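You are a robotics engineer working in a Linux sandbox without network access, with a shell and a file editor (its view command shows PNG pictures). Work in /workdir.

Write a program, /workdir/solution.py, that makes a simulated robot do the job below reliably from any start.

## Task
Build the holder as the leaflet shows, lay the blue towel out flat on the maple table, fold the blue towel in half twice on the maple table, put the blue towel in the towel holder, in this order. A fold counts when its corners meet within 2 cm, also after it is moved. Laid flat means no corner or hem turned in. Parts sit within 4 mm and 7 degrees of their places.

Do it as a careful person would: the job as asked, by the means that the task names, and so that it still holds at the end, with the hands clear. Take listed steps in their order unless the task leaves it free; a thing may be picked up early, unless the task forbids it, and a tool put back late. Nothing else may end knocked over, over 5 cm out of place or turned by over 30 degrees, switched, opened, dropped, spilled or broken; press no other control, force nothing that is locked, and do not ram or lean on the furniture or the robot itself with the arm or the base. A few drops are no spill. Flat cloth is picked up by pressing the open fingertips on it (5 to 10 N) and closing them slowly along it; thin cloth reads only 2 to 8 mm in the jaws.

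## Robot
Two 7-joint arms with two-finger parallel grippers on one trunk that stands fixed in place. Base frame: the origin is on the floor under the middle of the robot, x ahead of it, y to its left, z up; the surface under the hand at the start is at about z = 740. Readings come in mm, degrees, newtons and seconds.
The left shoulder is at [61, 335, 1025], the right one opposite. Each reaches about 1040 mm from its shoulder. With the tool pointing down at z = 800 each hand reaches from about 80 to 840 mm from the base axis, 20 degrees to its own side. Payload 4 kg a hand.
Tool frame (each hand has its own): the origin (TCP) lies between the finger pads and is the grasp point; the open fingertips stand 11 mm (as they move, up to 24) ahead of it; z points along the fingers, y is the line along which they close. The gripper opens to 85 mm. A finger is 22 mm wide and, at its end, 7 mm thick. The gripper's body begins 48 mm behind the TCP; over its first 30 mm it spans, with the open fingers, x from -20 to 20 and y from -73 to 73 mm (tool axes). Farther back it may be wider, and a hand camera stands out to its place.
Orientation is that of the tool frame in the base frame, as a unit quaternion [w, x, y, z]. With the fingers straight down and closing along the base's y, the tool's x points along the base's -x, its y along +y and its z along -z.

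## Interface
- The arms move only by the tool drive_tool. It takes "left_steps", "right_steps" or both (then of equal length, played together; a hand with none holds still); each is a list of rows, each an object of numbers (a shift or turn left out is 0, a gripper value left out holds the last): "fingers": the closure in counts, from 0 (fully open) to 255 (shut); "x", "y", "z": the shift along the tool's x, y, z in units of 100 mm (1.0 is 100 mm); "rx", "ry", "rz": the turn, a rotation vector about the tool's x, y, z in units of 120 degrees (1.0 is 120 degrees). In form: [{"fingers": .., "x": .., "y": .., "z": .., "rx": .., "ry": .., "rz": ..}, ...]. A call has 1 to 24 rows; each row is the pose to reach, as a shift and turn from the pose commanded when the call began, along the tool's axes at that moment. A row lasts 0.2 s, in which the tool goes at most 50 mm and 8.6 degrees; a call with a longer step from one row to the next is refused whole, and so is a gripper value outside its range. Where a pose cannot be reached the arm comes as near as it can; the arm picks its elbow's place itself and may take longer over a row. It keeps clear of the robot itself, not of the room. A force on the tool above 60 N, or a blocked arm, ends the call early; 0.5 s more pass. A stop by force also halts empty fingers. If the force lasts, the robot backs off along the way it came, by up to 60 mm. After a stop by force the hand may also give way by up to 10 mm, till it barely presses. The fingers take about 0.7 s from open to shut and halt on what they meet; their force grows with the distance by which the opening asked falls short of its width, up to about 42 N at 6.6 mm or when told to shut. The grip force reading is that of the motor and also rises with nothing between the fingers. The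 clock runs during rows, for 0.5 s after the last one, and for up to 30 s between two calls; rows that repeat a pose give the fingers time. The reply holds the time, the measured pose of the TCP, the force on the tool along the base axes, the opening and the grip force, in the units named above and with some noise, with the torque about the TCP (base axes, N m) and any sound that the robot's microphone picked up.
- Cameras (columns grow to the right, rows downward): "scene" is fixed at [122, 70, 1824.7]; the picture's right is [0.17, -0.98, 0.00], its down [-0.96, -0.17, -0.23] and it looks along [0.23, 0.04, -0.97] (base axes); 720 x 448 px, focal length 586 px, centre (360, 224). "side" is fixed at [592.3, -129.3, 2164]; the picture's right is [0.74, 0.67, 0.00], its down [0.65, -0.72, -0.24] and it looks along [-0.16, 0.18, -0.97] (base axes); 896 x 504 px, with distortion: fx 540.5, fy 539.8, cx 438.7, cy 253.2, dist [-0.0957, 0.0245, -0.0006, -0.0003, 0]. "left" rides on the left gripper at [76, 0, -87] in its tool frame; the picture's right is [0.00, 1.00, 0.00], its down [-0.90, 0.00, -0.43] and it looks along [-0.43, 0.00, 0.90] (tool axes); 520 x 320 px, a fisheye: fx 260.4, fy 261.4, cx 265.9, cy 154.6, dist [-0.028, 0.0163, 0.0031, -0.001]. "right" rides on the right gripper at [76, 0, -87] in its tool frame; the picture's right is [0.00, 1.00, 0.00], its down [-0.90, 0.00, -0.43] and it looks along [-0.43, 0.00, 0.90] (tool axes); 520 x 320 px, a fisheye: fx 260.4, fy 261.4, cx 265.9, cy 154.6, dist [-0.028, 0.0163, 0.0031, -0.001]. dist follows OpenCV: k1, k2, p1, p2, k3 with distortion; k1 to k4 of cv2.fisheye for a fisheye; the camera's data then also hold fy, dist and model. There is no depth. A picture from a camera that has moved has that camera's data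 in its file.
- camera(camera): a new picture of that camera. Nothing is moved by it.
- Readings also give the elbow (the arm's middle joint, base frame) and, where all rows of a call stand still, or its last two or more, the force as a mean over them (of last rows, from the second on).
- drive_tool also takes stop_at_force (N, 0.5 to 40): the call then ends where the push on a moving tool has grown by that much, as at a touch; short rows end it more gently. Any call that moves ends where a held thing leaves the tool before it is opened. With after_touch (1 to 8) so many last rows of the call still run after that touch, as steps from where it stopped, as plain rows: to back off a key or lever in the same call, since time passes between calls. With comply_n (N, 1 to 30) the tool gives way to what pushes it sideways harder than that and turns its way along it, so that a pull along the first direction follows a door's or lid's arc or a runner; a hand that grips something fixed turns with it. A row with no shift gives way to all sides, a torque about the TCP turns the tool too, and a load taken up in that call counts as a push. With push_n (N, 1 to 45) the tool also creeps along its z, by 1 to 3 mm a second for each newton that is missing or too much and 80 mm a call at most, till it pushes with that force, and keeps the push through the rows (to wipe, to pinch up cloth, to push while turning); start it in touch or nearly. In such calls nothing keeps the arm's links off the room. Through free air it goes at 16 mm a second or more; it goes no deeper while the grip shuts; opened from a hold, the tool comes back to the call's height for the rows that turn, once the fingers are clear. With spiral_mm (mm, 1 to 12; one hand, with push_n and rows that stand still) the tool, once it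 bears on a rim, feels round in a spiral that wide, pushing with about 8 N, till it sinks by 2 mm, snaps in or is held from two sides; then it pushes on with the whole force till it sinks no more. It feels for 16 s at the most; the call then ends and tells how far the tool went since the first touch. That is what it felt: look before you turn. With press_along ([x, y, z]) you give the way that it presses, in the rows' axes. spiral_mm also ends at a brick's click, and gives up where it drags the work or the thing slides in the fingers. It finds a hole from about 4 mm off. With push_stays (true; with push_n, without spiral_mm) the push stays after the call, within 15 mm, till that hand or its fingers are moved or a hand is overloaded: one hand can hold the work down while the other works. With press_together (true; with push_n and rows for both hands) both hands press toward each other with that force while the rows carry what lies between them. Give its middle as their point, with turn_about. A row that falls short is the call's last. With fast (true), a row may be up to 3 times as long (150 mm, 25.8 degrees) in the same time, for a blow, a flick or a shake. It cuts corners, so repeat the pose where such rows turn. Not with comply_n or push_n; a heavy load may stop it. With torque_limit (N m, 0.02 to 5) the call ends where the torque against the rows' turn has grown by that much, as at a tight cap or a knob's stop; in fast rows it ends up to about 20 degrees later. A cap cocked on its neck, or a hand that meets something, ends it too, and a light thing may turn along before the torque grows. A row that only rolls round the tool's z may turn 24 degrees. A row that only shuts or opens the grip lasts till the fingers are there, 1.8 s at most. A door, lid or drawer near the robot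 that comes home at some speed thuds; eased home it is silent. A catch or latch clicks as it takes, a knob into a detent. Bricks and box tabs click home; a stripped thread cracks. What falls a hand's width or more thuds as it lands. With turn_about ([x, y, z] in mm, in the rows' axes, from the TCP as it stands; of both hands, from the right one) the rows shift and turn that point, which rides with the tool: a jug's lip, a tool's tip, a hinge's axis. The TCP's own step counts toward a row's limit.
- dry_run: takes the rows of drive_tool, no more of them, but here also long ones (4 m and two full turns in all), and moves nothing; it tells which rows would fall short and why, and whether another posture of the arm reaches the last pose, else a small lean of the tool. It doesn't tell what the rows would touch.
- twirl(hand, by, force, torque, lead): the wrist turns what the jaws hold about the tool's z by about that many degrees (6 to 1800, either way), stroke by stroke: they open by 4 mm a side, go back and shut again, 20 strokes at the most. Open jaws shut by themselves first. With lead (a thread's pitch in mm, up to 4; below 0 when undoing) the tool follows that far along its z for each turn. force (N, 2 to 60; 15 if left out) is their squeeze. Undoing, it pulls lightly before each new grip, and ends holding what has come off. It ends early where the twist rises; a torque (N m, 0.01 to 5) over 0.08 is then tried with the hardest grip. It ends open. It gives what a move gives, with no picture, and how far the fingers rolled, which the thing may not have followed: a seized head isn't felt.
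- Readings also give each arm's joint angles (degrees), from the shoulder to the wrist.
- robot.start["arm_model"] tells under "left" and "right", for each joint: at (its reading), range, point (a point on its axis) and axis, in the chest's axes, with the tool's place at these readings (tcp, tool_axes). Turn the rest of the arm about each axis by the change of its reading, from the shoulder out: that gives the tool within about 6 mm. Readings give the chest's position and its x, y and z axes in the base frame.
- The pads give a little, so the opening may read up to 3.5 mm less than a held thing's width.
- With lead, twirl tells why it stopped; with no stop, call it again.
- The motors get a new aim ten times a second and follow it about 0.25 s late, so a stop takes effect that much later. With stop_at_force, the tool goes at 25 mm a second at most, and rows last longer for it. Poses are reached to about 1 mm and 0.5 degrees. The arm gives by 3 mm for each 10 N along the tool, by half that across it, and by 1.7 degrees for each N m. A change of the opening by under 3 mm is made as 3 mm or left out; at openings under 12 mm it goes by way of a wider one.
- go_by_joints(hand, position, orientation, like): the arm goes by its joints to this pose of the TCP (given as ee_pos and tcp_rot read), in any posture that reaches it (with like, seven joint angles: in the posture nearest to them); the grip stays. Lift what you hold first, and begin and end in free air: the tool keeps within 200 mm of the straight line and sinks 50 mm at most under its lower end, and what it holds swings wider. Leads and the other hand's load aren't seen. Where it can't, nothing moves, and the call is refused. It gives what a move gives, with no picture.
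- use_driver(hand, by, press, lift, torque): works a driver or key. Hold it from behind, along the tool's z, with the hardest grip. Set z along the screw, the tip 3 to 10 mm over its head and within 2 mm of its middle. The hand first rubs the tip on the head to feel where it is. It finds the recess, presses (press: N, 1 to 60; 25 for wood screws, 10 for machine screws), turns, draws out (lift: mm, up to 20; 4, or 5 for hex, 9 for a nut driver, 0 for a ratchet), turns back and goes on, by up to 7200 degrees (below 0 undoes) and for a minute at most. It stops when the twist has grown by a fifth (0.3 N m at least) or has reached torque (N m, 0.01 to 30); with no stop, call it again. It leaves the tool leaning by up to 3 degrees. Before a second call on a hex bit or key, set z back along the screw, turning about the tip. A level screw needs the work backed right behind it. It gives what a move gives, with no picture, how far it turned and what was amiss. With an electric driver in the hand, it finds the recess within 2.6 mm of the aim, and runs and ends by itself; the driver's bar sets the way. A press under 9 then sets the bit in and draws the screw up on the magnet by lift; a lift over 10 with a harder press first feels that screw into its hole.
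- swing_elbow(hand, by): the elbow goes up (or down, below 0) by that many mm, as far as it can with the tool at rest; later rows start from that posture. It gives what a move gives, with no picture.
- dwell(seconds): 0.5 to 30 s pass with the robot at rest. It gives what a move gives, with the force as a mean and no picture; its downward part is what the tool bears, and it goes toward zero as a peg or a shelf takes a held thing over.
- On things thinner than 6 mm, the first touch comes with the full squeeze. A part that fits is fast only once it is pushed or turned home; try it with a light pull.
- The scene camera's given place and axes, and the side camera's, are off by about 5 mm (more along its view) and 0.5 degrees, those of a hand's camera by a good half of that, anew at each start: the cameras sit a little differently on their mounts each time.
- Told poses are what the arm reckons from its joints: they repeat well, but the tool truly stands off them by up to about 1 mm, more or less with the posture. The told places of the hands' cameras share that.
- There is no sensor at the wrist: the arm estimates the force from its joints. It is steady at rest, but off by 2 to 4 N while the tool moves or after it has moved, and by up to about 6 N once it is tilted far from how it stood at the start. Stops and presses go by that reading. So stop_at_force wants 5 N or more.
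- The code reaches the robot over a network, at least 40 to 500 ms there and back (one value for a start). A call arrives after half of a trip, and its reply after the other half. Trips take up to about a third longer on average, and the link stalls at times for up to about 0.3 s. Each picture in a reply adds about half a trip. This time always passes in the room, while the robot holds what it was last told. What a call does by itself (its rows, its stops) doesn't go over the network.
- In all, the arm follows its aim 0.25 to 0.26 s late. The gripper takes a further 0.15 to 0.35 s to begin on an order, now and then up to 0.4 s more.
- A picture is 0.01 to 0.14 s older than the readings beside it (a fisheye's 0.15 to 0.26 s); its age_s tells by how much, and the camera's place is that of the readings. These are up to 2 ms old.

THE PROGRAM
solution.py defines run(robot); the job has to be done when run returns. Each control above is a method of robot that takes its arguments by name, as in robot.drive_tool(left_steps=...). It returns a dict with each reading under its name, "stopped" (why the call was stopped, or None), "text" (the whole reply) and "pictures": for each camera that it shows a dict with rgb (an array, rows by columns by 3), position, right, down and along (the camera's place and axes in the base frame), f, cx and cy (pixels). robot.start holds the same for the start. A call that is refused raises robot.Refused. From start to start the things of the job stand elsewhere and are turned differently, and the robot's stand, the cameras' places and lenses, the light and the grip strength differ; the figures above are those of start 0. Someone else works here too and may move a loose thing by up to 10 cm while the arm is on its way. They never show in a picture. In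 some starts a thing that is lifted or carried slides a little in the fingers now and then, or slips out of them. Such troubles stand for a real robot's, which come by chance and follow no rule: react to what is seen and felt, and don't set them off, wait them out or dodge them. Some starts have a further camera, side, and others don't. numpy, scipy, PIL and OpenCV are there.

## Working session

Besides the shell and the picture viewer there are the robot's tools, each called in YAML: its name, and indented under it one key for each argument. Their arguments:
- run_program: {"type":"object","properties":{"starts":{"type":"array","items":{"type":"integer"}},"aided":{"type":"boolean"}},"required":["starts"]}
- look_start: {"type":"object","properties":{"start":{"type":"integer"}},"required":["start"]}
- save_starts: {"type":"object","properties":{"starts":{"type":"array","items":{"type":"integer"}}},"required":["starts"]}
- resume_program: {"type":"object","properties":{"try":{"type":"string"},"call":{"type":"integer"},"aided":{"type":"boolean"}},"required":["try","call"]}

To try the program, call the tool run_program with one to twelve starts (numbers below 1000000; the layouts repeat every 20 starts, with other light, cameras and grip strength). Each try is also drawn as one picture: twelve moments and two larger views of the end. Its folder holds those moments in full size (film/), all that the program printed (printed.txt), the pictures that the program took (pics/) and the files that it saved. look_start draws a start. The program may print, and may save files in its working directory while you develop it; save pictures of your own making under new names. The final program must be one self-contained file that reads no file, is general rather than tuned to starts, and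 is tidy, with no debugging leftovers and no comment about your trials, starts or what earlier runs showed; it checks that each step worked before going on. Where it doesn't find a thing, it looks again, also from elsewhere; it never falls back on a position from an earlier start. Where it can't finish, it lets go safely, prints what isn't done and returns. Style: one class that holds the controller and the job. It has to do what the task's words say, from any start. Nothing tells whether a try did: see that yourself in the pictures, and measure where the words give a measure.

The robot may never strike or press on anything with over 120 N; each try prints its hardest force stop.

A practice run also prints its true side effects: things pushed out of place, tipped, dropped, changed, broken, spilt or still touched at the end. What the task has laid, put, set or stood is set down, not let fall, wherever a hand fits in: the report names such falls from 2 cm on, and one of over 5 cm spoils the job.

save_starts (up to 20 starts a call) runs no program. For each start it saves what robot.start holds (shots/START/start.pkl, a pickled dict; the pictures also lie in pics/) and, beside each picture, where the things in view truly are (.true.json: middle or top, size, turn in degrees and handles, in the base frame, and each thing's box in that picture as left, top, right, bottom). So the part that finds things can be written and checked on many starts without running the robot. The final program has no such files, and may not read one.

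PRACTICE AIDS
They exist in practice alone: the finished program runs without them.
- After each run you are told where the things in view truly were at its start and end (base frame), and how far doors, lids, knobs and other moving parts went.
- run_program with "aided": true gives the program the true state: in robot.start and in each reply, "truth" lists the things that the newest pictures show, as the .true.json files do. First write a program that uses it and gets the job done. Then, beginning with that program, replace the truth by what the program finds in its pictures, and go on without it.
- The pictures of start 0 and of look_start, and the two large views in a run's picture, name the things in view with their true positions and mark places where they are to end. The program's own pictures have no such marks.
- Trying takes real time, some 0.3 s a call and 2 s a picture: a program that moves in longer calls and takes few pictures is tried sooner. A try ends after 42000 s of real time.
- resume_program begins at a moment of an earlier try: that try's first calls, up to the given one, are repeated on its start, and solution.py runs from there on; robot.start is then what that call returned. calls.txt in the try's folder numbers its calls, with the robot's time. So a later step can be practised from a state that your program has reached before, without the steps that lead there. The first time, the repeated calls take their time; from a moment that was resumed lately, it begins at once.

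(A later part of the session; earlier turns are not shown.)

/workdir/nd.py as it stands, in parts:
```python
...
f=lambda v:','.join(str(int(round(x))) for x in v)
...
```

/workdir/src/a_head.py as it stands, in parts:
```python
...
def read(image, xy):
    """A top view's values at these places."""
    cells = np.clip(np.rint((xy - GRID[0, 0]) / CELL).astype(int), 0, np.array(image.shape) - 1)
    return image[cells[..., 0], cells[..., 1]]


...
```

run_program:
  starts: [320,321,322,323,324,325,326,327,328,329,330,331]
  aided: true

```text
start 320: the program crashed; ended at 426 s after 164 calls; force stops 0; side effects: none; picture: runs/081_start320/film.png
truly, at the start (base frame, mm): towel holder middle [388.0, -210.0, 749.0], turned -78.0 degrees; side slat middle [363.0, 501.0, 782.0], turned -94.0 degrees; side slat middle [360.0, 462.0, 782.0], turned -94.0 degrees; cross slat middle [357.0, 422.0, 786.0], turned -94.0 degrees; blue towel middle [382.0, 136.0, 761.0], its own corners [[458.0, 46.0, 741.0], [402.0, 133.0, 741.0], [352.0, 297.0, 741.0], [470.0, 141.0, 741.0]], 27% lying open; maple table top [585.0, 120.0, 740.0], turned -90.0 degrees; towel holder top [370.0, -214.0, 759.0], turned -78.0 degrees; slat board middle [360.0, 462.0, 754.0], turned -94.0 degrees; towel holder leaflet middle [696.0, 138.0, 873.0], turned -88.0 degrees; filter base middle [875.0, 564.0, 772.0], turned -88.0 degrees
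truly, at the end (base frame, mm): towel holder middle [388.0, -210.0, 749.0], turned -78.0 degrees; side slat middle [363.0, 501.0, 782.0], turned -94.0 degrees; side slat middle [360.0, 462.0, 782.0], turned -94.0 degrees; cross slat middle [357.0, 422.0, 786.0], turned -94.0 degrees; blue towel middle [427.0, 15.0, 751.0], its own corners [[589.0, -23.0, 757.0], [523.0, -6.0, 741.0], [297.0, 80.0, 741.0], [474.0, 22.0, 760.0]], 29% lying open; maple table top [585.0, 120.0, 740.0], turned -90.0 degrees; towel holder top [370.0, -214.0, 759.0], turned -78.0 degrees; towel holder leaflet middle [696.0, 138.0, 873.0], turned -88.0 degrees; faucet base middle [905.0, 120.0, 798.0], turned -90.0 degrees
Traceback (most recent call last):
  File "solution.py", line 1492, in run
    if k == 0: raise SystemError
               ^^^^^^^^^^^^^^^^^
SystemError

start 321: the program ran to its end; ended at 416 s after 160 calls; force stops 0; side effects: none; picture: runs/081_start321/film.png
truly, at the start (base frame, mm): towel holder middle [401.0, -213.0, 749.0], turned -108.0 degrees; side slat middle [402.0, 501.0, 782.0], turned -97.0 degrees; side slat middle [397.0, 461.0, 782.0], turned -97.0 degrees; cross slat middle [392.0, 422.0, 786.0], turned -97.0 degrees; blue towel middle [382.0, 136.0, 761.0], its own corners [[458.0, 46.0, 741.0], [402.0, 133.0, 741.0], [352.0, 297.0, 741.0], [470.0, 141.0, 741.0]], 27% lying open; maple table top [585.0, 120.0, 740.0], turned -90.0 degrees; towel holder top [384.0, -208.0, 759.0], turned -108.0 degrees; slat board middle [397.0, 461.0, 754.0], turned -97.0 degrees
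truly, at the end (base frame, mm): towel holder middle [401.0, -213.0, 749.0], turned -108.0 degrees; side slat middle [402.0, 501.0, 782.0], turned -97.0 degrees; side slat middle [397.0, 461.0, 782.0], turned -97.0 degrees; cross slat middle [392.0, 422.0, 786.0], turned -97.0 degrees; blue towel middle [417.0, 166.0, 742.0], its own corners [[554.0, 359.0, 741.0], [286.0, 361.0, 741.0], [279.0, -30.0, 741.0], [546.0, -27.0, 751.0]], 97% lying open; maple table top [585.0, 120.0, 740.0], turned -90.0 degrees; towel holder top [384.0, -208.0, 759.0], turned -108.0 degrees; towel holder leaflet middle [716.0, 137.0, 873.0], turned -93.0 degrees; faucet base middle [905.0, 120.0, 798.0], turned -90.0 degrees

start 322: the program ran to its end; ended at 421 s after 180 calls; force stops 0; side effects: none; picture: runs/081_start322/film.png
truly, at the start (base frame, mm): towel holder middle [371.0, -204.0, 749.0], turned -99.0 degrees; side slat middle [383.0, 508.0, 782.0], turned -76.0 degrees; side slat middle [392.0, 469.0, 782.0], turned -76.0 degrees; cross slat middle [402.0, 430.0, 786.0], turned -76.0 degrees; blue towel middle [382.0, 136.0, 761.0], its own corners [[458.0, 46.0, 741.0], [402.0, 133.0, 741.0], [352.0, 297.0, 741.0], [470.0, 141.0, 741.0]], 27% lying open; maple table top [585.0, 120.0, 740.0], turned -90.0 degrees; towel holder top [353.0, -201.0, 759.0], turned -99.0 degrees; slat board middle [392.0, 469.0, 754.0], turned -76.0 degrees; towel holder leaflet middle [717.0, 127.0, 873.0], turned -93.0 degrees
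truly, at the end (base frame, mm): towel holder middle [371.0, -204.0, 749.0], turned -99.0 degrees; side slat middle [383.0, 508.0, 782.0], turned -76.0 degrees; side slat middle [392.0, 469.0, 782.0], turned -76.0 degrees; cross slat middle [402.0, 430.0, 786.0], turned -76.0 degrees; blue towel middle [413.0, 134.0, 746.0], its own corners [[568.0, 61.0, 742.0], [376.0, 78.0, 748.0], [271.0, 286.0, 746.0], [540.0, 277.0, 741.0]], 62% lying open; maple table top [585.0, 120.0, 740.0], turned -90.0 degrees; towel holder top [353.0, -201.0, 759.0], turned -99.0 degrees; towel holder leaflet middle [717.0, 127.0, 873.0], turned -93.0 degrees; slat board middle [392.0, 469.0, 754.0], turned -76.0 degrees; faucet base middle [905.0, 120.0, 798.0], turned -90.0 degrees

start 323: the program ran to its end; ended at 451 s after 222 calls; force stops 0; side effects: none; picture: runs/081_start323/film.png
truly, at the start (base frame, mm): towel holder middle [382.0, -221.0, 749.0], turned -105.0 degrees; side slat middle [395.0, 503.0, 782.0], turned -90.0 degrees; side slat middle [395.0, 463.0, 782.0], turned -90.0 degrees; cross slat middle [395.0, 423.0, 786.0], turned -90.0 degrees; blue towel middle [382.0, 136.0, 761.0], its own corners [[458.0, 46.0, 741.0], [402.0, 133.0, 741.0], [352.0, 297.0, 741.0], [470.0, 141.0, 741.0]], 27% lying open; maple table top [585.0, 120.0, 740.0], turned -90.0 degrees; towel holder top [365.0, -216.0, 759.0], turned -105.0 degrees; slat board middle [395.0, 463.0, 754.0], turned -90.0 degrees; towel holder leaflet middle [701.0, 96.0, 873.0], turned -98.0 degrees
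truly, at the end (base frame, mm): towel holder middle [382.0, -222.0, 749.0], turned -105.0 degrees; side slat middle [395.0, 503.0, 782.0], turned -90.0 degrees; side slat middle [395.0, 463.0, 782.0], turned -90.0 degrees; cross slat middle [395.0, 423.0, 786.0], turned -90.0 degrees; blue towel middle [410.0, 146.0, 742.0], its own corners [[267.0, 335.0, 741.0], [522.0, 323.0, 741.0], [551.0, -47.0, 743.0], [279.0, -49.0, 741.0]], 99% lying open; maple table top [585.0, 120.0, 740.0], turned -90.0 degrees; towel holder top [364.0, -217.0, 759.0], turned -105.0 degrees; towel holder leaflet middle [701.0, 96.0, 873.0], turned -98.0 degrees; faucet base middle [905.0, 120.0, 798.0], turned -90.0 degrees

start 324: the program ran to its end; ended at 389 s after 154 calls; force stops 0; side effects: none; picture: runs/081_start324/film.png
truly, at the start (base frame, mm): towel holder middle [399.0, -226.0, 749.0], turned -64.0 degrees; side slat middle [366.0, 507.0, 782.0], turned -88.0 degrees; side slat middle [367.0, 467.0, 782.0], turned -88.0 degrees; cross slat middle [369.0, 427.0, 786.0], turned -88.0 degrees; blue towel middle [382.0, 136.0, 761.0], its own corners [[458.0, 46.0, 741.0], [402.0, 133.0, 741.0], [352.0, 297.0, 741.0], [470.0, 141.0, 741.0]], 27% lying open; maple table top [585.0, 120.0, 740.0], turned -90.0 degrees; towel holder top [383.0, -234.0, 759.0], turned -64.0 degrees; slat board middle [367.0, 467.0, 754.0], turned -88.0 degrees; towel holder leaflet middle [693.0, 120.0, 873.0], turned -90.0 degrees
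truly, at the end (base frame, mm): towel holder middle [399.0, -226.0, 749.0], turned -64.0 degrees; side slat middle [366.0, 507.0, 782.0], turned -88.0 degrees; side slat middle [367.0, 467.0, 782.0], turned -88.0 degrees; cross slat middle [369.0, 427.0, 786.0], turned -88.0 degrees; blue towel middle [363.0, 70.0, 751.0], its own corners [[266.0, -28.0, 744.0], [358.0, 192.0, 741.0], [553.0, -11.0, 743.0], [292.0, -35.0, 741.0]], 51% lying open; maple table top [585.0, 120.0, 740.0], turned -90.0 degrees; towel holder top [383.0, -234.0, 759.0], turned -64.0 degrees; towel holder leaflet middle [693.0, 120.0, 873.0], turned -90.0 degrees; faucet base middle [906.0, 134.0, 798.0], turned -91.0 degrees

start 325: the program ran to its end; ended at 123 s after 57 calls; force stops 0; side effects: dish towel is still touched; picture: runs/081_start325/film.png
truly, at the start (base frame, mm): towel holder middle [375.0, -223.0, 749.0], turned -77.0 degrees; side slat middle [370.0, 501.0, 782.0], turned -94.0 degrees; side slat middle [367.0, 461.0, 782.0], turned -94.0 degrees; cross slat middle [365.0, 421.0, 786.0], turned -94.0 degrees; blue towel middle [382.0, 136.0, 761.0], its own corners [[458.0, 46.0, 741.0], [402.0, 133.0, 741.0], [352.0, 297.0, 741.0], [470.0, 141.0, 741.0]], 27% lying open; maple table top [585.0, 120.0, 740.0], turned -90.0 degrees; towel holder top [358.0, -227.0, 759.0], turned -77.0 degrees; towel holder leaflet middle [703.0, 141.0, 873.0], turned -93.0 degrees; slat board middle [367.0, 461.0, 754.0], turned -94.0 degrees
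truly, at the end (base frame, mm): towel holder middle [375.0, -223.0, 749.0], turned -77.0 degrees; side slat middle [370.0, 501.0, 782.0], turned -94.0 degrees; side slat middle [367.0, 461.0, 782.0], turned -94.0 degrees; cross slat middle [365.0, 421.0, 786.0], turned -94.0 degrees; blue towel middle [381.0, 125.0, 762.0], its own corners [[454.0, 38.0, 741.0], [414.0, 151.0, 741.0], [450.0, 67.0, 743.0], [375.0, 81.0, 764.0]], 20% lying open; maple table top [585.0, 120.0, 740.0], turned -90.0 degrees; towel holder top [358.0, -227.0, 759.0], turned -77.0 degrees; slat board middle [367.0, 461.0, 754.0], turned -94.0 degrees; towel holder leaflet middle [703.0, 141.0, 873.0], turned -93.0 degrees
FAILED RuntimeError('a hand could not get to its place')

start 326: the program ran to its end; ended at 443 s after 172 calls; force stops 0; side effects: none; picture: runs/081_start326/film.png
truly, at the start (base frame, mm): towel holder middle [388.0, -199.0, 749.0], turned -70.0 degrees; side slat middle [391.0, 501.0, 782.0], turned -91.0 degrees; side slat middle [390.0, 461.0, 782.0], turned -91.0 degrees; cross slat middle [390.0, 421.0, 786.0], turned -91.0 degrees; blue towel middle [382.0, 136.0, 761.0], its own corners [[458.0, 46.0, 741.0], [402.0, 133.0, 741.0], [352.0, 297.0, 741.0], [470.0, 141.0, 741.0]], 27% lying open; maple table top [585.0, 120.0, 740.0], turned -90.0 degrees; towel holder top [371.0, -205.0, 759.0], turned -70.0 degrees; slat board middle [390.0, 461.0, 754.0], turned -91.0 degrees; towel holder leaflet middle [695.0, 98.0, 873.0], turned -93.0 degrees
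truly, at the end (base frame, mm): towel holder middle [388.0, -199.0, 749.0], turned -70.0 degrees; side slat middle [391.0, 501.0, 782.0], turned -91.0 degrees; side slat middle [390.0, 461.0, 782.0], turned -91.0 degrees; cross slat middle [390.0, 421.0, 786.0], turned -91.0 degrees; blue towel middle [443.0, 203.0, 745.0], its own corners [[460.0, 212.0, 746.0], [452.0, 389.0, 746.0], [269.0, 64.0, 741.0], [532.0, -1.0, 748.0]], 73% lying open; maple table top [585.0, 120.0, 740.0], turned -90.0 degrees; towel holder top [371.0, -205.0, 759.0], turned -70.0 degrees; towel holder leaflet middle [695.0, 98.0, 873.0], turned -93.0 degrees; slat board middle [390.0, 461.0, 754.0], turned -91.0 degrees; faucet base middle [905.0, 120.0, 798.0], turned -90.0 degrees; filter base middle [879.0, 543.0, 772.0], turned -99.0 degrees

start 327: the program ran to its end; ended at 369 s after 161 calls; force stops 0; side effects: none; picture: runs/081_start327/film.png
truly, at the start (base frame, mm): towel holder middle [353.0, -201.0, 749.0], turned -89.0 degrees; side slat middle [380.0, 505.0, 782.0], turned -90.0 degrees; side slat middle [380.0, 465.0, 782.0], turned -90.0 degrees; cross slat middle [380.0, 425.0, 786.0], turned -90.0 degrees; blue towel middle [382.0, 136.0, 761.0], its own corners [[458.0, 46.0, 741.0], [402.0, 133.0, 741.0], [352.0, 297.0, 741.0], [470.0, 141.0, 741.0]], 27% lying open; maple table top [585.0, 120.0, 740.0], turned -90.0 degrees; towel holder top [335.0, -201.0, 759.0], turned -89.0 degrees; slat board middle [380.0, 465.0, 754.0], turned -90.0 degrees; towel holder leaflet middle [684.0, 145.0, 873.0], turned -81.0 degrees; filter base middle [903.0, 558.0, 772.0], turned -89.0 degrees
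truly, at the end (base frame, mm): towel holder middle [353.0, -201.0, 749.0], turned -89.0 degrees; side slat middle [380.0, 505.0, 782.0], turned -90.0 degrees; side slat middle [380.0, 465.0, 782.0], turned -90.0 degrees; cross slat middle [380.0, 425.0, 786.0], turned -90.0 degrees; blue towel middle [445.0, 54.0, 758.0], its own corners [[472.0, 120.0, 741.0], [503.0, 63.0, 742.0], [408.0, 144.0, 741.0], [342.0, 126.0, 741.0]], 28% lying open; maple table top [585.0, 120.0, 740.0], turned -90.0 degrees; towel holder top [335.0, -201.0, 759.0], turned -89.0 degrees; towel holder leaflet middle [706.0, 145.0, 873.0], turned -87.0 degrees; slat board middle [380.0, 465.0, 754.0], turned -90.0 degrees

start 328: the program ran to its end; ended at 404 s after 159 calls; force stops 0; side effects: none; picture: runs/081_start328/film.png
truly, at the start (base frame, mm): towel holder middle [383.0, -256.0, 749.0], turned -101.0 degrees; side slat middle [380.0, 455.0, 782.0], turned -90.0 degrees; side slat middle [380.0, 415.0, 782.0], turned -90.0 degrees; cross slat middle [380.0, 375.0, 786.0], turned -90.0 degrees; blue towel middle [382.0, 86.0, 761.0], its own corners [[458.0, -4.0, 741.0], [402.0, 83.0, 741.0], [352.0, 247.0, 741.0], [470.0, 91.0, 741.0]], 27% lying open; maple table top [585.0, 70.0, 740.0], turned -90.0 degrees; towel holder top [366.0, -253.0, 759.0], turned -101.0 degrees; slat board middle [380.0, 415.0, 754.0], turned -90.0 degrees; towel holder leaflet middle [722.0, 41.0, 873.0], turned -93.0 degrees; filter base middle [866.0, 498.0, 772.0], turned -78.0 degrees
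truly, at the end (base frame, mm): towel holder middle [383.0, -256.0, 749.0], turned -101.0 degrees; side slat middle [380.0, 455.0, 782.0], turned -90.0 degrees; side slat middle [380.0, 415.0, 782.0], turned -90.0 degrees; cross slat middle [380.0, 375.0, 786.0], turned -90.0 degrees; blue towel middle [416.0, 118.0, 743.0], its own corners [[267.0, 306.0, 741.0], [528.0, 299.0, 741.0], [552.0, -67.0, 744.0], [309.0, -60.0, 742.0]], 96% lying open; maple table top [585.0, 70.0, 740.0], turned -90.0 degrees; towel holder top [366.0, -253.0, 759.0], turned -101.0 degrees; towel holder leaflet middle [722.0, 41.0, 873.0], turned -93.0 degrees; faucet base middle [905.0, 70.0, 798.0], turned -90.0 degrees

start 329: the program ran to its end; ended at 383 s after 138 calls; force stops 0; side effects: none; picture: runs/081_start329/film.png
truly, at the start (base frame, mm): towel holder middle [400.0, -207.0, 749.0], turned -84.0 degrees; side slat middle [372.0, 500.0, 782.0], turned -91.0 degrees; side slat middle [371.0, 460.0, 782.0], turned -91.0 degrees; cross slat middle [370.0, 420.0, 786.0], turned -91.0 degrees; blue towel middle [382.0, 136.0, 761.0], its own corners [[458.0, 46.0, 741.0], [402.0, 133.0, 741.0], [352.0, 297.0, 741.0], [470.0, 141.0, 741.0]], 27% lying open; maple table top [585.0, 120.0, 740.0], turned -90.0 degrees; towel holder top [383.0, -209.0, 759.0], turned -84.0 degrees; slat board middle [371.0, 460.0, 754.0], turned -91.0 degrees; towel holder leaflet middle [711.0, 125.0, 873.0], turned -85.0 degrees
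truly, at the end (base frame, mm): towel holder middle [397.0, -217.0, 749.0], turned -81.0 degrees; side slat middle [372.0, 500.0, 782.0], turned -91.0 degrees; side slat middle [371.0, 460.0, 782.0], turned -91.0 degrees; cross slat middle [370.0, 420.0, 786.0], turned -91.0 degrees; blue towel middle [377.0, 76.0, 758.0], its own corners [[300.0, 113.0, 752.0], [419.0, 142.0, 741.0], [434.0, 74.0, 741.0], [431.0, 118.0, 741.0]], 18% lying open; maple table top [585.0, 120.0, 740.0], turned -90.0 degrees; towel holder top [379.0, -220.0, 759.0], turned -81.0 degrees; towel holder leaflet middle [711.0, 125.0, 873.0], turned -85.0 degrees; slat board middle [371.0, 460.0, 754.0], turned -91.0 degrees

start 330: the program ran to its end; ended at 412 s after 167 calls; force stops 0; side effects: none; picture: runs/081_start330/film.png
truly, at the start (base frame, mm): towel holder middle [401.0, -219.0, 749.0], turned -89.0 degrees; side slat middle [363.0, 509.0, 782.0], turned -81.0 degrees; side slat middle [369.0, 470.0, 782.0], turned -81.0 degrees; cross slat middle [375.0, 430.0, 786.0], turned -81.0 degrees; blue towel middle [382.0, 136.0, 761.0], its own corners [[458.0, 46.0, 741.0], [402.0, 133.0, 741.0], [352.0, 297.0, 741.0], [470.0, 141.0, 741.0]], 27% lying open; maple table top [585.0, 120.0, 740.0], turned -90.0 degrees; towel holder top [383.0, -219.0, 759.0], turned -89.0 degrees; slat board middle [369.0, 470.0, 754.0], turned -81.0 degrees; towel holder leaflet middle [690.0, 129.0, 873.0], turned -98.0 degrees
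truly, at the end (base frame, mm): towel holder middle [401.0, -219.0, 749.0], turned -89.0 degrees; side slat middle [363.0, 509.0, 782.0], turned -81.0 degrees; side slat middle [369.0, 470.0, 782.0], turned -81.0 degrees; cross slat middle [375.0, 430.0, 786.0], turned -81.0 degrees; blue towel middle [399.0, 143.0, 743.0], its own corners [[245.0, 325.0, 743.0], [499.0, 325.0, 741.0], [556.0, -38.0, 743.0], [279.0, -42.0, 741.0]], 95% lying open; maple table top [585.0, 120.0, 740.0], turned -90.0 degrees; towel holder top [383.0, -219.0, 759.0], turned -89.0 degrees; towel holder leaflet middle [690.0, 129.0, 873.0], turned -98.0 degrees; faucet base middle [905.0, 120.0, 798.0], turned -90.0 degrees

start 331: the program ran to its end; ended at 434 s after 189 calls; force stops 0; side effects: none; picture: runs/081_start331/film.png
truly, at the start (base frame, mm): towel holder middle [361.0, -219.0, 749.0], turned -86.0 degrees; side slat middle [405.0, 509.0, 782.0], turned -90.0 degrees; side slat middle [405.0, 469.0, 782.0], turned -90.0 degrees; cross slat middle [405.0, 430.0, 786.0], turned -90.0 degrees; blue towel middle [382.0, 136.0, 761.0], its own corners [[458.0, 46.0, 741.0], [402.0, 133.0, 741.0], [352.0, 297.0, 741.0], [470.0, 141.0, 741.0]], 27% lying open; maple table top [585.0, 120.0, 740.0], turned -90.0 degrees; towel holder top [343.0, -220.0, 759.0], turned -86.0 degrees; slat board middle [405.0, 469.0, 754.0], turned -90.0 degrees; towel holder leaflet middle [697.0, 119.0, 873.0], turned -98.0 degrees
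truly, at the end (base frame, mm): towel holder middle [361.0, -219.0, 749.0], turned -86.0 degrees; side slat middle [405.0, 509.0, 782.0], turned -90.0 degrees; side slat middle [405.0, 469.0, 782.0], turned -90.0 degrees; cross slat middle [405.0, 430.0, 786.0], turned -90.0 degrees; blue towel middle [421.0, 140.0, 743.0], its own corners [[280.0, -43.0, 742.0], [552.0, -35.0, 747.0], [525.0, 309.0, 741.0], [310.0, 328.0, 750.0]], 93% lying open; maple table top [585.0, 120.0, 740.0], turned -90.0 degrees; towel holder top [343.0, -220.0, 759.0], turned -86.0 degrees; towel holder leaflet middle [697.0, 119.0, 873.0], turned -98.0 degrees; faucet base middle [905.0, 120.0, 798.0], turned -90.0 degrees
```

```bash
cd /workdir; python nd.py 81 | cut -c1-330; for s in 320 325 329; do echo == $s; cat runs/081_start$s/say.txt | cut -c1-210 | head -40; done
```

```text
320  atO#26 38 atO#44 10 atO#62 16 atO#93 16 atO#124 62 atO#147 41
321  atO#28 42 atO#46 30 atO#77 61 atO#100 47 atO#131 22 atO#143 20
== 320
SEE p12 stray 38 sides [161. 237. 110. 223.] mid [385. 158.] | open 0.27 top 811 L 96 171 S 103 196 D 272 68 [[458,46,1],[402,133,1],[352,297,1],[470,141,1]] #26 t53(121) 
BEGIN O #26 t53(121) 
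270.0 [362. 298.] 0.40 a-55 i-145 [468. 144.] 1.00 a120 i-150 #26 t53(121) 
SEE p14 stray 10 sides [123. 199. 173. 137.] mid [376. 131.] | open 0.23 top 797 L 127 107 S 105 122 D 25 59 [[467,55,1],[409,143,2],[460,52,25],[358,118,17]] #44 t103(475) 
BEGIN O #44 t103(475) 
270.0 [268. 158.] 0.48 a30 i-60 [422. 226.] 0.40 a-156 i-66 #44 t103(476) 
SEE p16 stray 16 sides [114. 166. 152. 156.] mid [404. 133.] | open 0.21 top 800 L 56 27 S 53 84 D 29 108 [[382,103,1],[409,149,3],[403,123,1],[353,58,17]] #62 t149(747) 
BEGIN O #62 t149(747) 
270.0 [398. 232.] 0.28 a-114 i-24 [344.  58.] 0.40 a73 i-17 #62 t149(747) 
gap 178 #79 t194(1173)  l: [ 325.   160.7 1142.5] F[1.0, 1.8, 0.4] w3.6 r: [ 502.9  160.7 1143. ] F[-0.5, 0.7, -0.3] w4.0
SEE p18 stray 16 sides [187. 150. 264. 167.] mid [423.  26.] | open 0.33 top 799 L 56 68 S 228 231 D 242 203 [[573,19,1],[353,78,1],[366,144,9],[532,-16,16]] #93 t228(1462) 
BEGIN O #93 t228(1462) 
270.0 [364. 140.] 0.86 a-30 i-120 [578.  22.] 0.40 a151 i-119 #93 t228(1463) 
gap 178 #110 t285(1894)  l: [ 326.   160.6 1143. ] F[0.6, 1.4, 0.8] w2.9 r: [ 503.1  160.6 1142.3] F[2.2, -0.8, -0.9] w2.9
SEE p20 stray 62 sides [176. 199. 267. 177.] mid [417. 252.] | open 0.32 top 782 L 180 281 S 194 249 D 257 32 [[535,350,20],[489,162,1],[279,348,1],[466,184,5]] #124 t320(2144) 
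BEGIN O #124 t320(2144) 
270.0 [308. 350.] 0.44 a-36 i-126 [516. 198.] 0.40 a144 i-126 #124 t320(2144) 
gap 178 #133 t345(2366)  l: [ 326.4  160.7 1141.9] F[-0.4, 1.5, 1.4] w2.3 r: [ 503.9  161.7 1142.5] F[1.4, 0.5, 0.4] w3.2
SEE p22 stray 41 sides [250. 163. 242. 148.] mid [440. 310.] | open 0.29 top 785 L 94 257 S 46 213 D 302 55 [[587,310,13],[542,312,6],[286,331,1],[497,330,32]] #147 t379(2688) 
BEGIN O #147 t379(2688) 
270.0 [314. 254.] 0.40 a11 i101 [586. 308.] 0.79 a-156 i114 #147 t379(2688) 
gap 178 #156 t403(2886)  l: [ 325.5  160.7 1141.5] F[-0.8, 3.1, -0.5] w4.0 r: [ 504.1  161.8 1142.9] F[0.6, 0.8, -0.9] w3.2
== 325
SEE p12 stray 39 sides [160. 234. 110. 227.] mid [385. 158.] | open 0.27 top 811 L 96 171 S 103 196 D 272 68 [[458,46,1],[402,133,1],[352,297,1],[470,141,1]] #26 t48(132) 
BEGIN O #26 t48(132) 
270.0 [362. 298.] 0.40 a-56 i-146 [468. 140.] 1.00 a114 i-156 #26 t48(132) 
SEE p14 stray 42 sides [145. 202. 177. 108.] mid [373. 117.] | open 0.21 top 792 L 93 84 S 113 78 D 30 77 [[456,45,1],[404,145,1],[447,73,4],[372,78,23]] #44 t93(473) 
BEGIN O #44 t93(473) 
270.0 [268. 106.] 0.56 a48 i-42 [434. 212.] 0.62 a180 i-90 #44 t93(473) 
== 329
SEE p13 stray 41 sides [161. 244. 107. 224.] mid [385. 158.] | open 0.27 top 811 L 96 171 S 103 196 D 272 68 [[458,46,1],[402,133,1],[352,297,1],[470,141,1]] #28 t59(159) 
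BEGIN O #28 t59(159) 
270.0 [364. 298.] 0.40 a-57 i-147 [468. 140.] 1.00 a114 i-156 #28 t59(159) 
SEE p15 stray 18 sides [198. 135. 189. 103.] mid [393.  86.] | open 0.22 top 802 L 128 53 S 100 76 D 59 90 [[484,139,2],[431,54,2],[437,105,14],[361,109,18]] #46 t112(554) 
BEGIN O #46 t112(554) 
270.0 [282. 118.] 0.40 a-22 i68 [476.  38.] 0.22 a156 i66 #46 t112(554) 
gap 178 #63 t168(1062)  l: [ 325.1  160.2 1141.9] F[1.0, 0.6, -1.1] w3.1 r: [ 504.2  160.1 1143.3] F[-0.7, 0.3, 0.6] w3.1
SEE p17 stray 26 sides [243.  91. 237. 132.] mid [412. -16.] | open 0.24 top 784 L 153 176 S 121 57 D 96 222 [[511,55,6],[555,-58,3],[415,49,9],[358,45,4]] #77 t202(1395) 
BEGIN O #77 t202(1395) 
390.0 [514.  50.] 0.64 a-138 i-48 [338. -80.] 0.40 a36 i-54 #77 t202(1395) 
SLIPPED #94 t256(1836)  l: [497.4  17.  779.8] F[-0.3, -0.8, -2.8] w3.1 r: [357.1 -79.1 738.6] F[-0.9, 3.1, 4.4] w52.3
SEE p19 stray 21 sides [269.  97. 234. 131.] mid [427.  -6.] | open 0.27 top 784 L 131 178 S 121 59 D 73 224 [[503,61,2],[577,-35,2],[430,66,8],[372,56,4]] #106 t274(1962) 
BEGIN O #106 t274(1962) 
390.0 [500.  56.] 0.95 a-120 i-30 [370. -74.] 0.40 a45 i-45 #106 t274(1962) 
SEE p21 stray 12 sides [149. 157. 162. 126.] mid [416.  89.] | open 0.21 top 791 L 158 69 S 118 32 D 150 55 [[331,141,1],[449,145,4],[467,78,1],[485,104,1]] #125 t337(2360) 
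BEGIN O #125 t337(2360) 
270.0 [364. 164.] 0.49 a-12 i-102 [500. 134.] 0.40 a168 i-102 #125 t337(2360) Traceback (most recent call last):
  File "/workdir/nd.py", line 13, in <module>
    ex=f' {ex[0]}|{f(ex[1])}' if ex else ''
                     ~~^^^
IndexError: string index out of range
```

```bash
cd /workdir; sed -i "s/    ex=f' {ex\[0\]}|{f(ex\[1\])}' if ex else ''/    if tag=='pic': continue\n    if tag=='var': o.append(str(ex).replace(' ','')); continue\n    ex=f' {ex[0]}|{f(ex[1])}' if ex else ''/" nd.py; python - <<'E'
t=open('/workdir/nd.py').read()
t=t.replace("        ex=f' {ex[0]}|{f(ex[1])}' if ex else ''","        if tag=='pic': continue\n        if tag=='var': o.append(str(ex).replace(' ','')); continue\n        ex=f' {ex[0]}|{f(ex[1])}' if ex else ''") if "tag=='pic'" not in t else t
open('/workdir/nd.py','w').write(t)
E
cat nd.py | sed -n 10,18p; python nd.py 81 | cut -c1-330; grep -h swung runs/081*/say.txt | cut -c1-100; grep -h -o -E "passed its limit.*|.*blocked.*" runs/081*/log.txt | cut -c1-140 | sort | uniq -c
```

```text
        if tag in('closed','hung','low') or tag[1:] in ('low','over'): continue
        if c is None: o.append(tag+'?'); continue
        c=np.array(c); M=max(np.linalg.norm(a-b) for a in c for b in c); d0=c-c[0]
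        if tag=='pic': continue
    if tag=='var': o.append(str(ex).replace(' ','')); continue
    ex=f' {ex[0]}|{f(ex[1])}' if ex else ''
        if tag=='at1': o.append(f'\n  at1#{calls} D{np.linalg.norm(c[0]-c[2])-np.linalg.norm(c[1]-c[3]):.0f}{ex.split("|")[0]}')
        elif tag=='at2': o.append(f'at2 {f((c[3]-c[0])[:2])}/{f((c[2]-c[1])[:2])}{ex}')
        elif tag[1:]=='closed': o.append(f'w{w[0]}/{w[1]}')
swung left[89.2, 361.0, 1444.1] #84 t185(1252)  l: [ 325.8  159.5 1142.9] F[0.7, 0.6, -0.9] w11.2 r:  File "/workdir/nd.py", line 16
    if tag=='at1': o.append(f'\n  at1#{calls} D{np.linalg.norm(c[0]-c[2])-np.linalg.norm(c[1]-c[3]):.0f}{ex.split("|")[0]}')
IndentationError: unexpected indent
```

```bash
cd /workdir; for r in 078 080; do for d in runs/${r}_start*; do grep -m1 -E "^(270|390)" $d/say.txt | cut -c1-70; done; done | sort | uniq | head -30; grep -B3 -A3 -E "blocked|limit" runs/081_start325/log.txt | head -30 | cut -c1-200; tail -60 runs/081_start325/log.txt | grep -E "^#|_ee_pos|joint angles|tcp_rot|stopped|short" | cut -c1-200
```

```text
270.0 [356. 300.] 0.40 a-55 i-145 [468. 142.] 1.00 a114 i-156 #28 t55(
270.0 [358. 298.] 0.40 a-55 i-145 [468. 142.] 1.00 a120 i-150 #28 t52(
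270.0 [358. 300.] 0.40 a-55 i-145 [468. 142.] 1.00 a114 i-156 #28 t60(
270.0 [358. 300.] 0.40 a-56 i-146 [466. 140.] 1.00 a114 i-156 #116 t24
270.0 [362. 296.] 0.40 a-56 i-146 [466. 140.] 1.00 a114 i-156 #247 t42
270.0 [362. 298.] 0.40 a-55 i-145 [468. 144.] 1.00 a120 i-150 #128 t24
270.0 [362. 298.] 0.40 a-55 i-145 [468. 144.] 1.00 a120 i-150 #130 t24
270.0 [362. 298.] 0.40 a-56 i-146 [468. 140.] 1.00 a114 i-156 #117 t24
270.0 [362. 298.] 0.40 a-56 i-146 [468. 140.] 1.00 a114 i-156 #28 t56(
270.0 [362. 298.] 0.40 a-57 i-147 [466. 140.] 1.00 a114 i-156 #28 t51(
270.0 [362. 300.] 0.40 a-56 i-146 [468. 142.] 1.00 a114 i-156 #134 t27
270.0 [364. 246.] 0.40 a-56 i-146 [468.  92.] 1.00 a120 i-150 #28 t50(
270.0 [364. 248.] 0.40 a-57 i-147 [468.  90.] 1.00 a114 i-156 #118 t26
270.0 [364. 298.] 0.40 a-56 i-146 [468. 142.] 1.00 a114 i-156 #30 t62(
270.0 [364. 298.] 0.40 a-56 i-146 [470. 142.] 1.00 a114 i-156 #117 t23
270.0 [364. 298.] 0.40 a-56 i-146 [470. 142.] 1.00 a114 i-156 #124 t25
270.0 [364. 298.] 0.40 a-57 i-147 [466. 142.] 1.00 a114 i-156 #28 t58(
270.0 [364. 298.] 0.40 a-57 i-147 [468. 140.] 1.00 a114 i-156 #26 t50(
270.0 [366. 296.] 0.40 a-57 i-147 [466. 142.] 1.00 a120 i-150 #160 t27
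270.0 [366. 296.] 0.40 a-57 i-147 [468. 140.] 1.00 a114 i-156 #114 t22
270.0 [366. 296.] 0.40 a-57 i-147 [468. 140.] 1.00 a114 i-156 #26 t52(
270.0 [366. 298.] 0.40 a-57 i-147 [466. 146.] 0.88 a120 i-150 #28 t50(
270.0 [368. 296.] 0.40 a-57 i-147 [468. 142.] 1.00 a120 i-150 #26 t48(
left_ee_pos: [307.3, 299.1, 948.0]
left_tcp_rot: [0.0, 0.976, -0.216, 0.0]
left_joint angles: [-8.1, 0.0, -14.8, 126.7, 0.0, 53.3, 18.2]
left hand out of reach, approached as far as the arm can: row 1 (row 1: the arm would meet the other arm; short by 37.0 mm and 3.0 degrees)
right_ee_pos: [400.4, 202.1, 806.9]
right_tcp_rot: [-0.002, 0.706, 0.708, 0.001]
right_joint angles: [39.2, 64.6, -47.3, 59.4, 44.2, 71.8, 9.3]
#55 untangle {'hand': 'left', 'position': [430.0, 299.1, 1004.0], 'orientation': [-1.3231267213290984e-17, 0.9763750000138371, -0.21608299180634136, -5.978572592672213e-17], 'like': [5.553825119942576
left_ee_pos: [430.5, 299.5, 1004.1]
left_tcp_rot: [0.001, 0.976, -0.216, 0.0]
left_joint angles: [2.7, 11.4, -2.1, 101.7, 0.4, 66.9, 20.1]
right_ee_pos: [400.5, 202.0, 806.9]
right_tcp_rot: [-0.002, 0.706, 0.708, 0.001]
right_joint angles: [39.1, 64.6, -47.3, 59.4, 44.2, 71.7, 9.3]
#56 play {} clock: 122.9
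left_ee_pos: [427.7, 295.2, 1002.2]
left_tcp_rot: [0.001, 0.975, -0.221, 0.001]
left_joint angles: [3.1, 11.2, -2.4, 102.5, 0.4, 66.3, 19.8]
left hand out of reach, approached as far as the arm can: row 1 (row 1: the arm would meet the other arm; short by 37.0 mm and 2.0 degrees)
right_ee_pos: [400.4, 202.1, 806.9]
right_tcp_rot: [-0.002, 0.706, 0.708, 0.001]
right_joint angles: [39.2, 64.6, -47.3, 59.4, 44.2, 71.7, 9.3]grep: runs/078_start287/say.txt: No such file or directory
```

```bash
cd /workdir; python - <<'E'
t=open('/workdir/nd.py').read()
t=t.replace("\n    if tag=='var'","\n        if tag=='var'").replace("\n    ex=f' {ex[0]}","\n        ex=f' {ex[0]}")
open('/workdir/nd.py','w').write(t)
E
python nd.py 81 | cut -c1-330; for s in 321 323 331; do echo == $s; grep -v BEGIN runs/081_start$s/say.txt | cut -c1-190 | head -30; done
```

```text
320  atO#26 38 atO#44 10 atO#62 16 atO#93 16 atO#124 62 atO#147 41
321  atO#28 42 atO#46 30 atO#77 61 atO#100 47 atO#131 22 atO#143 20
322  atO#28 35 
  at1#59 D18 5 at2 -4,2/-5,6 3|270,196,277,196 C w2.7/3.9 at2 -15,7/5,11 5|269,196,273,194 D w2.3/4.3 h[0,44,43] atO#127 18 atO#161 24
323  atO#28 39 atO#46 18 atO#77 23 atO#89 15 atO#114 22 atO#136 18 atO#158 21 atO#170 19 atO#193 19 atO#205 19
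324  atO#26 37 atO#44 15 atO#62 28 atO#80 38 atO#98 46 atO#129 19
325  atO#26 39 atO#44 42
326  atO#26 37 atO#44 27 atO#62 15 atO#79 17 atO#96 20 atO#114 16 atO#145 27
327  atO#28 37 atO#46 30 atO#66 24 atO#98 41 atO#117 42 atO#148 25
328  atO#28 38 atO#46 19 atO#77 47 atO#96 32 atO#119 85 atO#142 23
329  atO#28 41 atO#46 18 atO#77 26 atO#106 21 atO#125 12
330  atO#28 36 atO#46 23 atO#64 20 atO#82 28 atO#115 55 atO#127 29 atO#150 18
331  atO#30 37 atO#48 16 atO#66 32 atO#84 24 atO#115 36 atO#138 12 atO#150 15 atO#172 25
== 321
SEE p13 stray 42 sides [159. 246. 107. 224.] mid [387. 159.] | open 0.27 top 811 L 96 171 S 103 196 D 272 68 [[458,46,1],[402,133,1],[352,297,1],[470,141,1]] #28 t61(145) 
270.0 [366. 298.] 0.40 a-56 i-146 [470. 142.] 1.00 a114 i-156 #28 t61(145) 
SEE p15 stray 30 sides [176. 128. 217. 150.] mid [377.  93.] | open 0.25 top 793 L 91 22 S 79 56 D 58 60 [[453,145,1],[420,73,1],[426,94,6],[372,106,15]] #46 t111(508) 
270.0 [290. 152.] 0.40 a-18 i-108 [496.  86.] 0.41 a162 i-108 #46 t111(508) 
gap 178 #63 t165(983)  l: [ 326.6  161.6 1142.2] F[-0.5, 0.2, -0.3] w2.3 r: [ 503.9  162.6 1142.4] F[-0.8, 0.2, -1.6] w3.1
SEE p17 stray 61 sides [268. 174. 261. 162.] mid [404. 290.] | open 0.35 top 805 L 143 227 S 147 80 D 202 217 [[500,378,5],[552,241,1],[327,273,1],[361,345,1]] #77 t199(1264) 
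270.0 [306. 376.] 0.47 a-24 i-114 [554. 242.] 0.81 a126 i-144 #77 t199(1264) 
gap 178 #86 t223(1458)  l: [ 327.2  161.6 1142.9] F[-1.3, 0.3, -1.5] w3.6 r: [ 503.6  161.6 1142.8] F[0.8, 0.9, 1.0] w3.1
SEE p19 stray 47 sides [205. 197. 305.  74.] mid [424. 266.] | open 0.33 top 794 L 272 265 S 205 82 D 231 239 [[514,157,4],[556,358,12],[309,264,1],[317,345,7]] #100 t257(1750) 
270.0 [558. 362.] 0.40 a-117 i153 [464. 176.] 0.29 a60 i150 #100 t257(1750) 
gap 178 #117 t311(2145)  l: [ 326.7  161.6 1143.2] F[1.3, 1.4, -0.1] w2.9 r: [ 504.5  161.9 1143.8] F[-0.2, 1.3, -1.1] w2.9
SEE p21 stray 22 sides [280. 364. 192. 398.] mid [430. 200.] | open 0.78 top 770 L 346 371 S 137 242 D 433 370 [[489,395,18],[356,363,20],[330,-7,1],[563,57,8]] #131 t346(2417) 
dragged #136 t359(2479)  l: [320.  315.1 741.2] F[1.8, 2.3, 4.4] w0.0 r: [320.6  86.1 741.3] F[3.4, 1.6, 6.3] w0.0
SEE p23 stray 20 sides [285. 384. 223. 382.] mid [341. 200.] | open 0.84 top 771 L 328 368 S 151 268 D 429 373 [[418,378,1],[269,356,16],[236,-10,1],[495,59,15]] #143 t368(2515) 
270.0 [236.  -6.] 0.97 a12 i102 [498.  58.] 0.95 a-162 i108 #143 t368(2515) 
gap 178 #152 t393(2672)  l: [ 327.1  161.9 1143.2] F[1.0, 1.6, 0.0] w2.9 r: [ 503.2  162.6 1142.5] F[-3.4, -0.5, -0.9] w3.1
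== 323
SEE p13 stray 39 sides [161. 228. 110. 225.] mid [385. 159.] | open 0.27 top 811 L 96 171 S 103 196 D 272 68 [[458,46,1],[402,133,1],[352,297,1],[470,141,1]] #28 t50(124) 
270.0 [362. 298.] 0.40 a-55 i-145 [468. 144.] 1.00 a120 i-150 #28 t50(125) 
SEE p15 stray 18 sides [165. 168. 178. 117.] mid [370. 123.] | open 0.25 top 791 L 134 66 S 80 154 D 34 127 [[460,72,3],[415,138,1],[471,104,1],[329,45,1]] #46 t95(451) 
270.0 [298.  42.] 0.31 a18 i108 [470.  98.] 0.40 a-162 i108 #46 t95(451) 
gap 153 #63 t144(890) stopped l: [ 335.6  140.8 1143.1] F[8.5, -0.5, -0.6] w2.1 r: [ 492.9  141.5 1142.4] F[-6.0, 0.3, 0.4] w3.1
SEE p17 stray 23 sides [250. 361. 147. 351.] mid [442. 110.] | open 0.66 top 771 L 341 355 S 79 218 D 388 355 [[428,289,2],[505,270,3],[538,-83,1],[325,-36,1]] #77 t175(1102) 
dragged #82 t185(1157)  l: [329.9 225.6 741.5] F[3.1, -1.9, 4.7] w0.0 r: [331.6  -3.6 741.7] F[1.3, 0.3, 6.8] w0.0
SEE p19 stray 15 sides [251. 363. 210. 378.] mid [362. 110.] | open 0.79 top 764 L 355 365 S 136 229 D 398 404 [[328,289,1],[464,279,1],[461,-86,1],[234,-53,1]] #89 t192(1180) 
390.0 [460. 296.] 0.40 a-90 i180 [460. -84.] 0.68 a78 i168 #89 t192(1180) 
gap 298 #98 t211(1318)  l: [ 400.5  289.2 1022.6] F[1.8, -1.8, -1.1] w2.9 r: [ 400.1   -8.  1023.6] F[0.0, 0.0, 1.4] w2.9
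SEE p21 stray 22 sides [275. 384. 273. 394.] mid [410. 153.] | open 0.98 top 751 L 394 371 S 246 272 D 481 440 [[288,361,1],[530,319,1],[535,-52,2],[264,-32,1]] #114 t239(1557) 
390.0 [290. 360.] 1.00 a-96 i-6 [264. -30.] 1.00 a84 i-6 #114 t239(1557) 
gap 298 #123 t258(1676)  l: [ 400.8  288.6 1022.4] F[1.7, -2.1, -1.4] w2.3 r: [ 399.8   -9.8 1022.5] F[-0.8, 0.5, 0.3] w2.9
SEE p23 stray 18 sides [273. 386. 274. 393.] mid [404. 147.] | open 1.0 top 751 L 393 371 S 254 266 D 479 444 [[268,344,1],[521,317,1],[535,-54,4],[269,-49,1]] #136 t281(1833) 
390.0 [270. 342.] 1.00 a-90 i-0 [270. -48.] 0.98 a96 i6 #136 t281(1834) 
gap 298 #145 t300(1953)  l: [ 399.8  287.6 1021.9] F[2.5, -2.8, 0.1] w2.9 r: [ 398.4   -9.1 1022.8] F[-1.6, 0.9, -1.0] w2.9
SEE p25 stray 21 sides [277. 388. 272. 393.] mid [411. 140.] | open 0.99 top 751 L 391 375 S 251 271 D 477 449 [[273,334,1],[523,316,1],[544,-58,8],[273,-57,1]] #158 t323(2106) 
dragged #163 t333(2152)  l: [340.8 254.7 741.2] F[3.2, 0.1, 4.7] w0.0 r: [338.8  25.3 741.7] F[0.6, -0.1, 5.2] w0.0
SEE p27 stray 19 sides [274. 387. 270. 390.] mid [349. 141.] | open 0.99 top 750 L 388 373 S 254 271 D 476 448 [[211,333,1],[464,315,1],[482,-58,7],[211,-55,1]] #170 t340(2179) 
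270.0 [210. -52.] 1.00 a0 i90 [482. -54.] 0.96 a180 i90 #170 t340(2179) 
gap 178 #179 t362(2343)  l: [ 326.7  140.4 1142.8] F[5.4, -0.9, -0.5] w2.9 r: [ 502.9  140.7 1143.1] F[-2.1, -0.4, -0.2] w2.3
SEE p29 stray 19 sides [278. 387. 275. 386.] mid [411. 148.] | open 0.99 top 749 L 385 374 S 256 274 D 478 447 [[267,337,1],[523,325,1],[550,-48,3],[276,-48,1]] #193 t392(2566) 
dragged #198 t402(2612)  l: [342.9 262.1 740.9] F[5.2, 1.1, 8.3] w0.0 r: [341.4  33.6 741.8] F[2.9, 0.9, 6.4] w0.0
SEE p31 stray 19 sides [273. 387. 273. 389.] mid [352. 148.] | open 0.99 top 751 L 387 373 S 251 271 D 477 444 [[210,338,1],[461,325,1],[492,-47,2],[221,-49,1]] #205 t409(2641) 
270.0 [220. -44.] 1.00 a0 i90 [490. -46.] 1.00 a174 i84 #205 t409(2641) 
gap 178 #214 t430(2766)  l: [ 326.5  138.6 1144.1] F[4.1, -1.7, -0.8] w2.9 r: [ 502.8  139.9 1143.4] F[-2.0, -0.3, 0.8] w2.9
== 331
SEE p13 stray 37 sides [160. 218. 120. 231.] mid [385. 159.] | open 0.27 top 811 L 96 171 S 103 196 D 272 68 [[458,46,1],[402,133,1],[352,297,1],[470,141,1]] #30 t54(130) 
270.0 [360. 300.] 0.40 a-55 i-145 [470. 142.] 1.00 a114 i-156 #30 t54(131) 
SEE p15 stray 16 sides [ 90. 180. 178. 162.] mid [370.  98.] | open 0.22 top 798 L 88 88 S 103 87 D 26 63 [[450,25,2],[396,113,3],[457,50,1],[376,61,32]] #48 t102(483) 
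270.0 [348. 168.] 0.40 a-51 i-141 [456.  36.] 0.50 a126 i-144 #48 t102(483) 
SEE p17 stray 32 sides [156. 124. 202. 144.] mid [403.  92.] | open 0.23 top 799 L 123 126 S 53 81 D 82 175 [[412,94,1],[464,85,2],[347,70,45],[290,107,1]] #66 t148(776) 
390.0 [432. 190.] 0.98 a-138 i-48 [298.  64.] 0.40 a43 i-47 #66 t148(776) 
SEE p19 stray 24 sides [201. 114. 172. 131.] mid [400.  50.] | open 0.22 top 796 L 33 86 S 18 92 D 76 44 [[415,91,19],[417,109,17],[477,48,13],[391,77,1]] #84 t191(1090) 
270.0 [292.  62.] 0.40 a-29 i61 [466. -36.] 0.38 a168 i78 #84 t191(1090) 
gap 178 #101 t235(1508)  l: [ 327.6  153.5 1143.3] F[3.6, -0.6, -1.1] w2.7 r: [ 501.7  154.6 1142.4] F[-4.3, 0.5, 0.3] w1.6
SEE p21 stray 36 sides [243. 161. 257. 191.] mid [392.  33.] | open 0.4 top 789 L 85 154 S 130 241 D 264 87 [[282,88,7],[410,108,2],[537,21,1],[336,153,14]] #115 t268(1798) 
270.0 [342. 158.] 0.57 a-30 i-120 [540.  14.] 0.40 a144 i-126 #115 t268(1798) 
gap 178 #124 t292(1957)  l: [ 326.2  154.9 1142. ] F[-0.6, -2.1, -3.4] w2.3 r: [ 505.2  153.  1143.6] F[0.1, 1.5, 0.8] w9.4
SEE p23 stray 12 sides [211. 382. 245. 379.] mid [414. 177.] | open 0.8 top 767 L 370 370 S 161 241 D 458 376 [[331,-36,3],[486,8,4],[532,375,1],[295,332,9]] #138 t325(2146) 
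dragged #143 t336(2213)  l: [329.4 290.8 740.8] F[4.1, -2.2, 8.2] w0.0 r: [328.6  62.5 740.7] F[2.1, 1.1, 6.4] w0.0
SEE p25 stray 15 sides [208. 382. 241. 383.] mid [341. 177.] | open 0.81 top 767 L 371 368 S 160 239 D 454 377 [[258,-35,3],[412,7,4],[460,372,1],[224,334,9]] #150 t343(2245) 
390.0 [254. 350.] 0.40 a-90 i0 [256. -30.] 1.00 a90 i0 #150 t343(2245) 
gap 298 #159 t364(2392)  l: [ 400.9  302.  1022.6] F[-0.5, -1.9, -0.8] w2.0 r: [ 399.4    4.6 1022.2] F[0.5, 0.8, 0.6] w2.7
SEE p27 stray 25 sides [272. 358. 267. 388.] mid [378. 154.] | open 0.93 top 766 L 377 340 S 267 190 D 407 437 [[272,-52,1],[534,-2,14],[433,322,1],[243,324,9]] #172 t388(2580) 
270.0 [270. -50.] 1.00 a6 i96 [534.  -4.] 0.75 a-174 i96 #172 t388(2580) 
gap 178 #181 t412(2719)  l: [ 326.7  154.6 1142.7] F[2.9, -0.3, -1.7] w2.7 r: [ 502.9  153.6 1142.7] F[-2.0, 1.1, -0.4] w2.7
```

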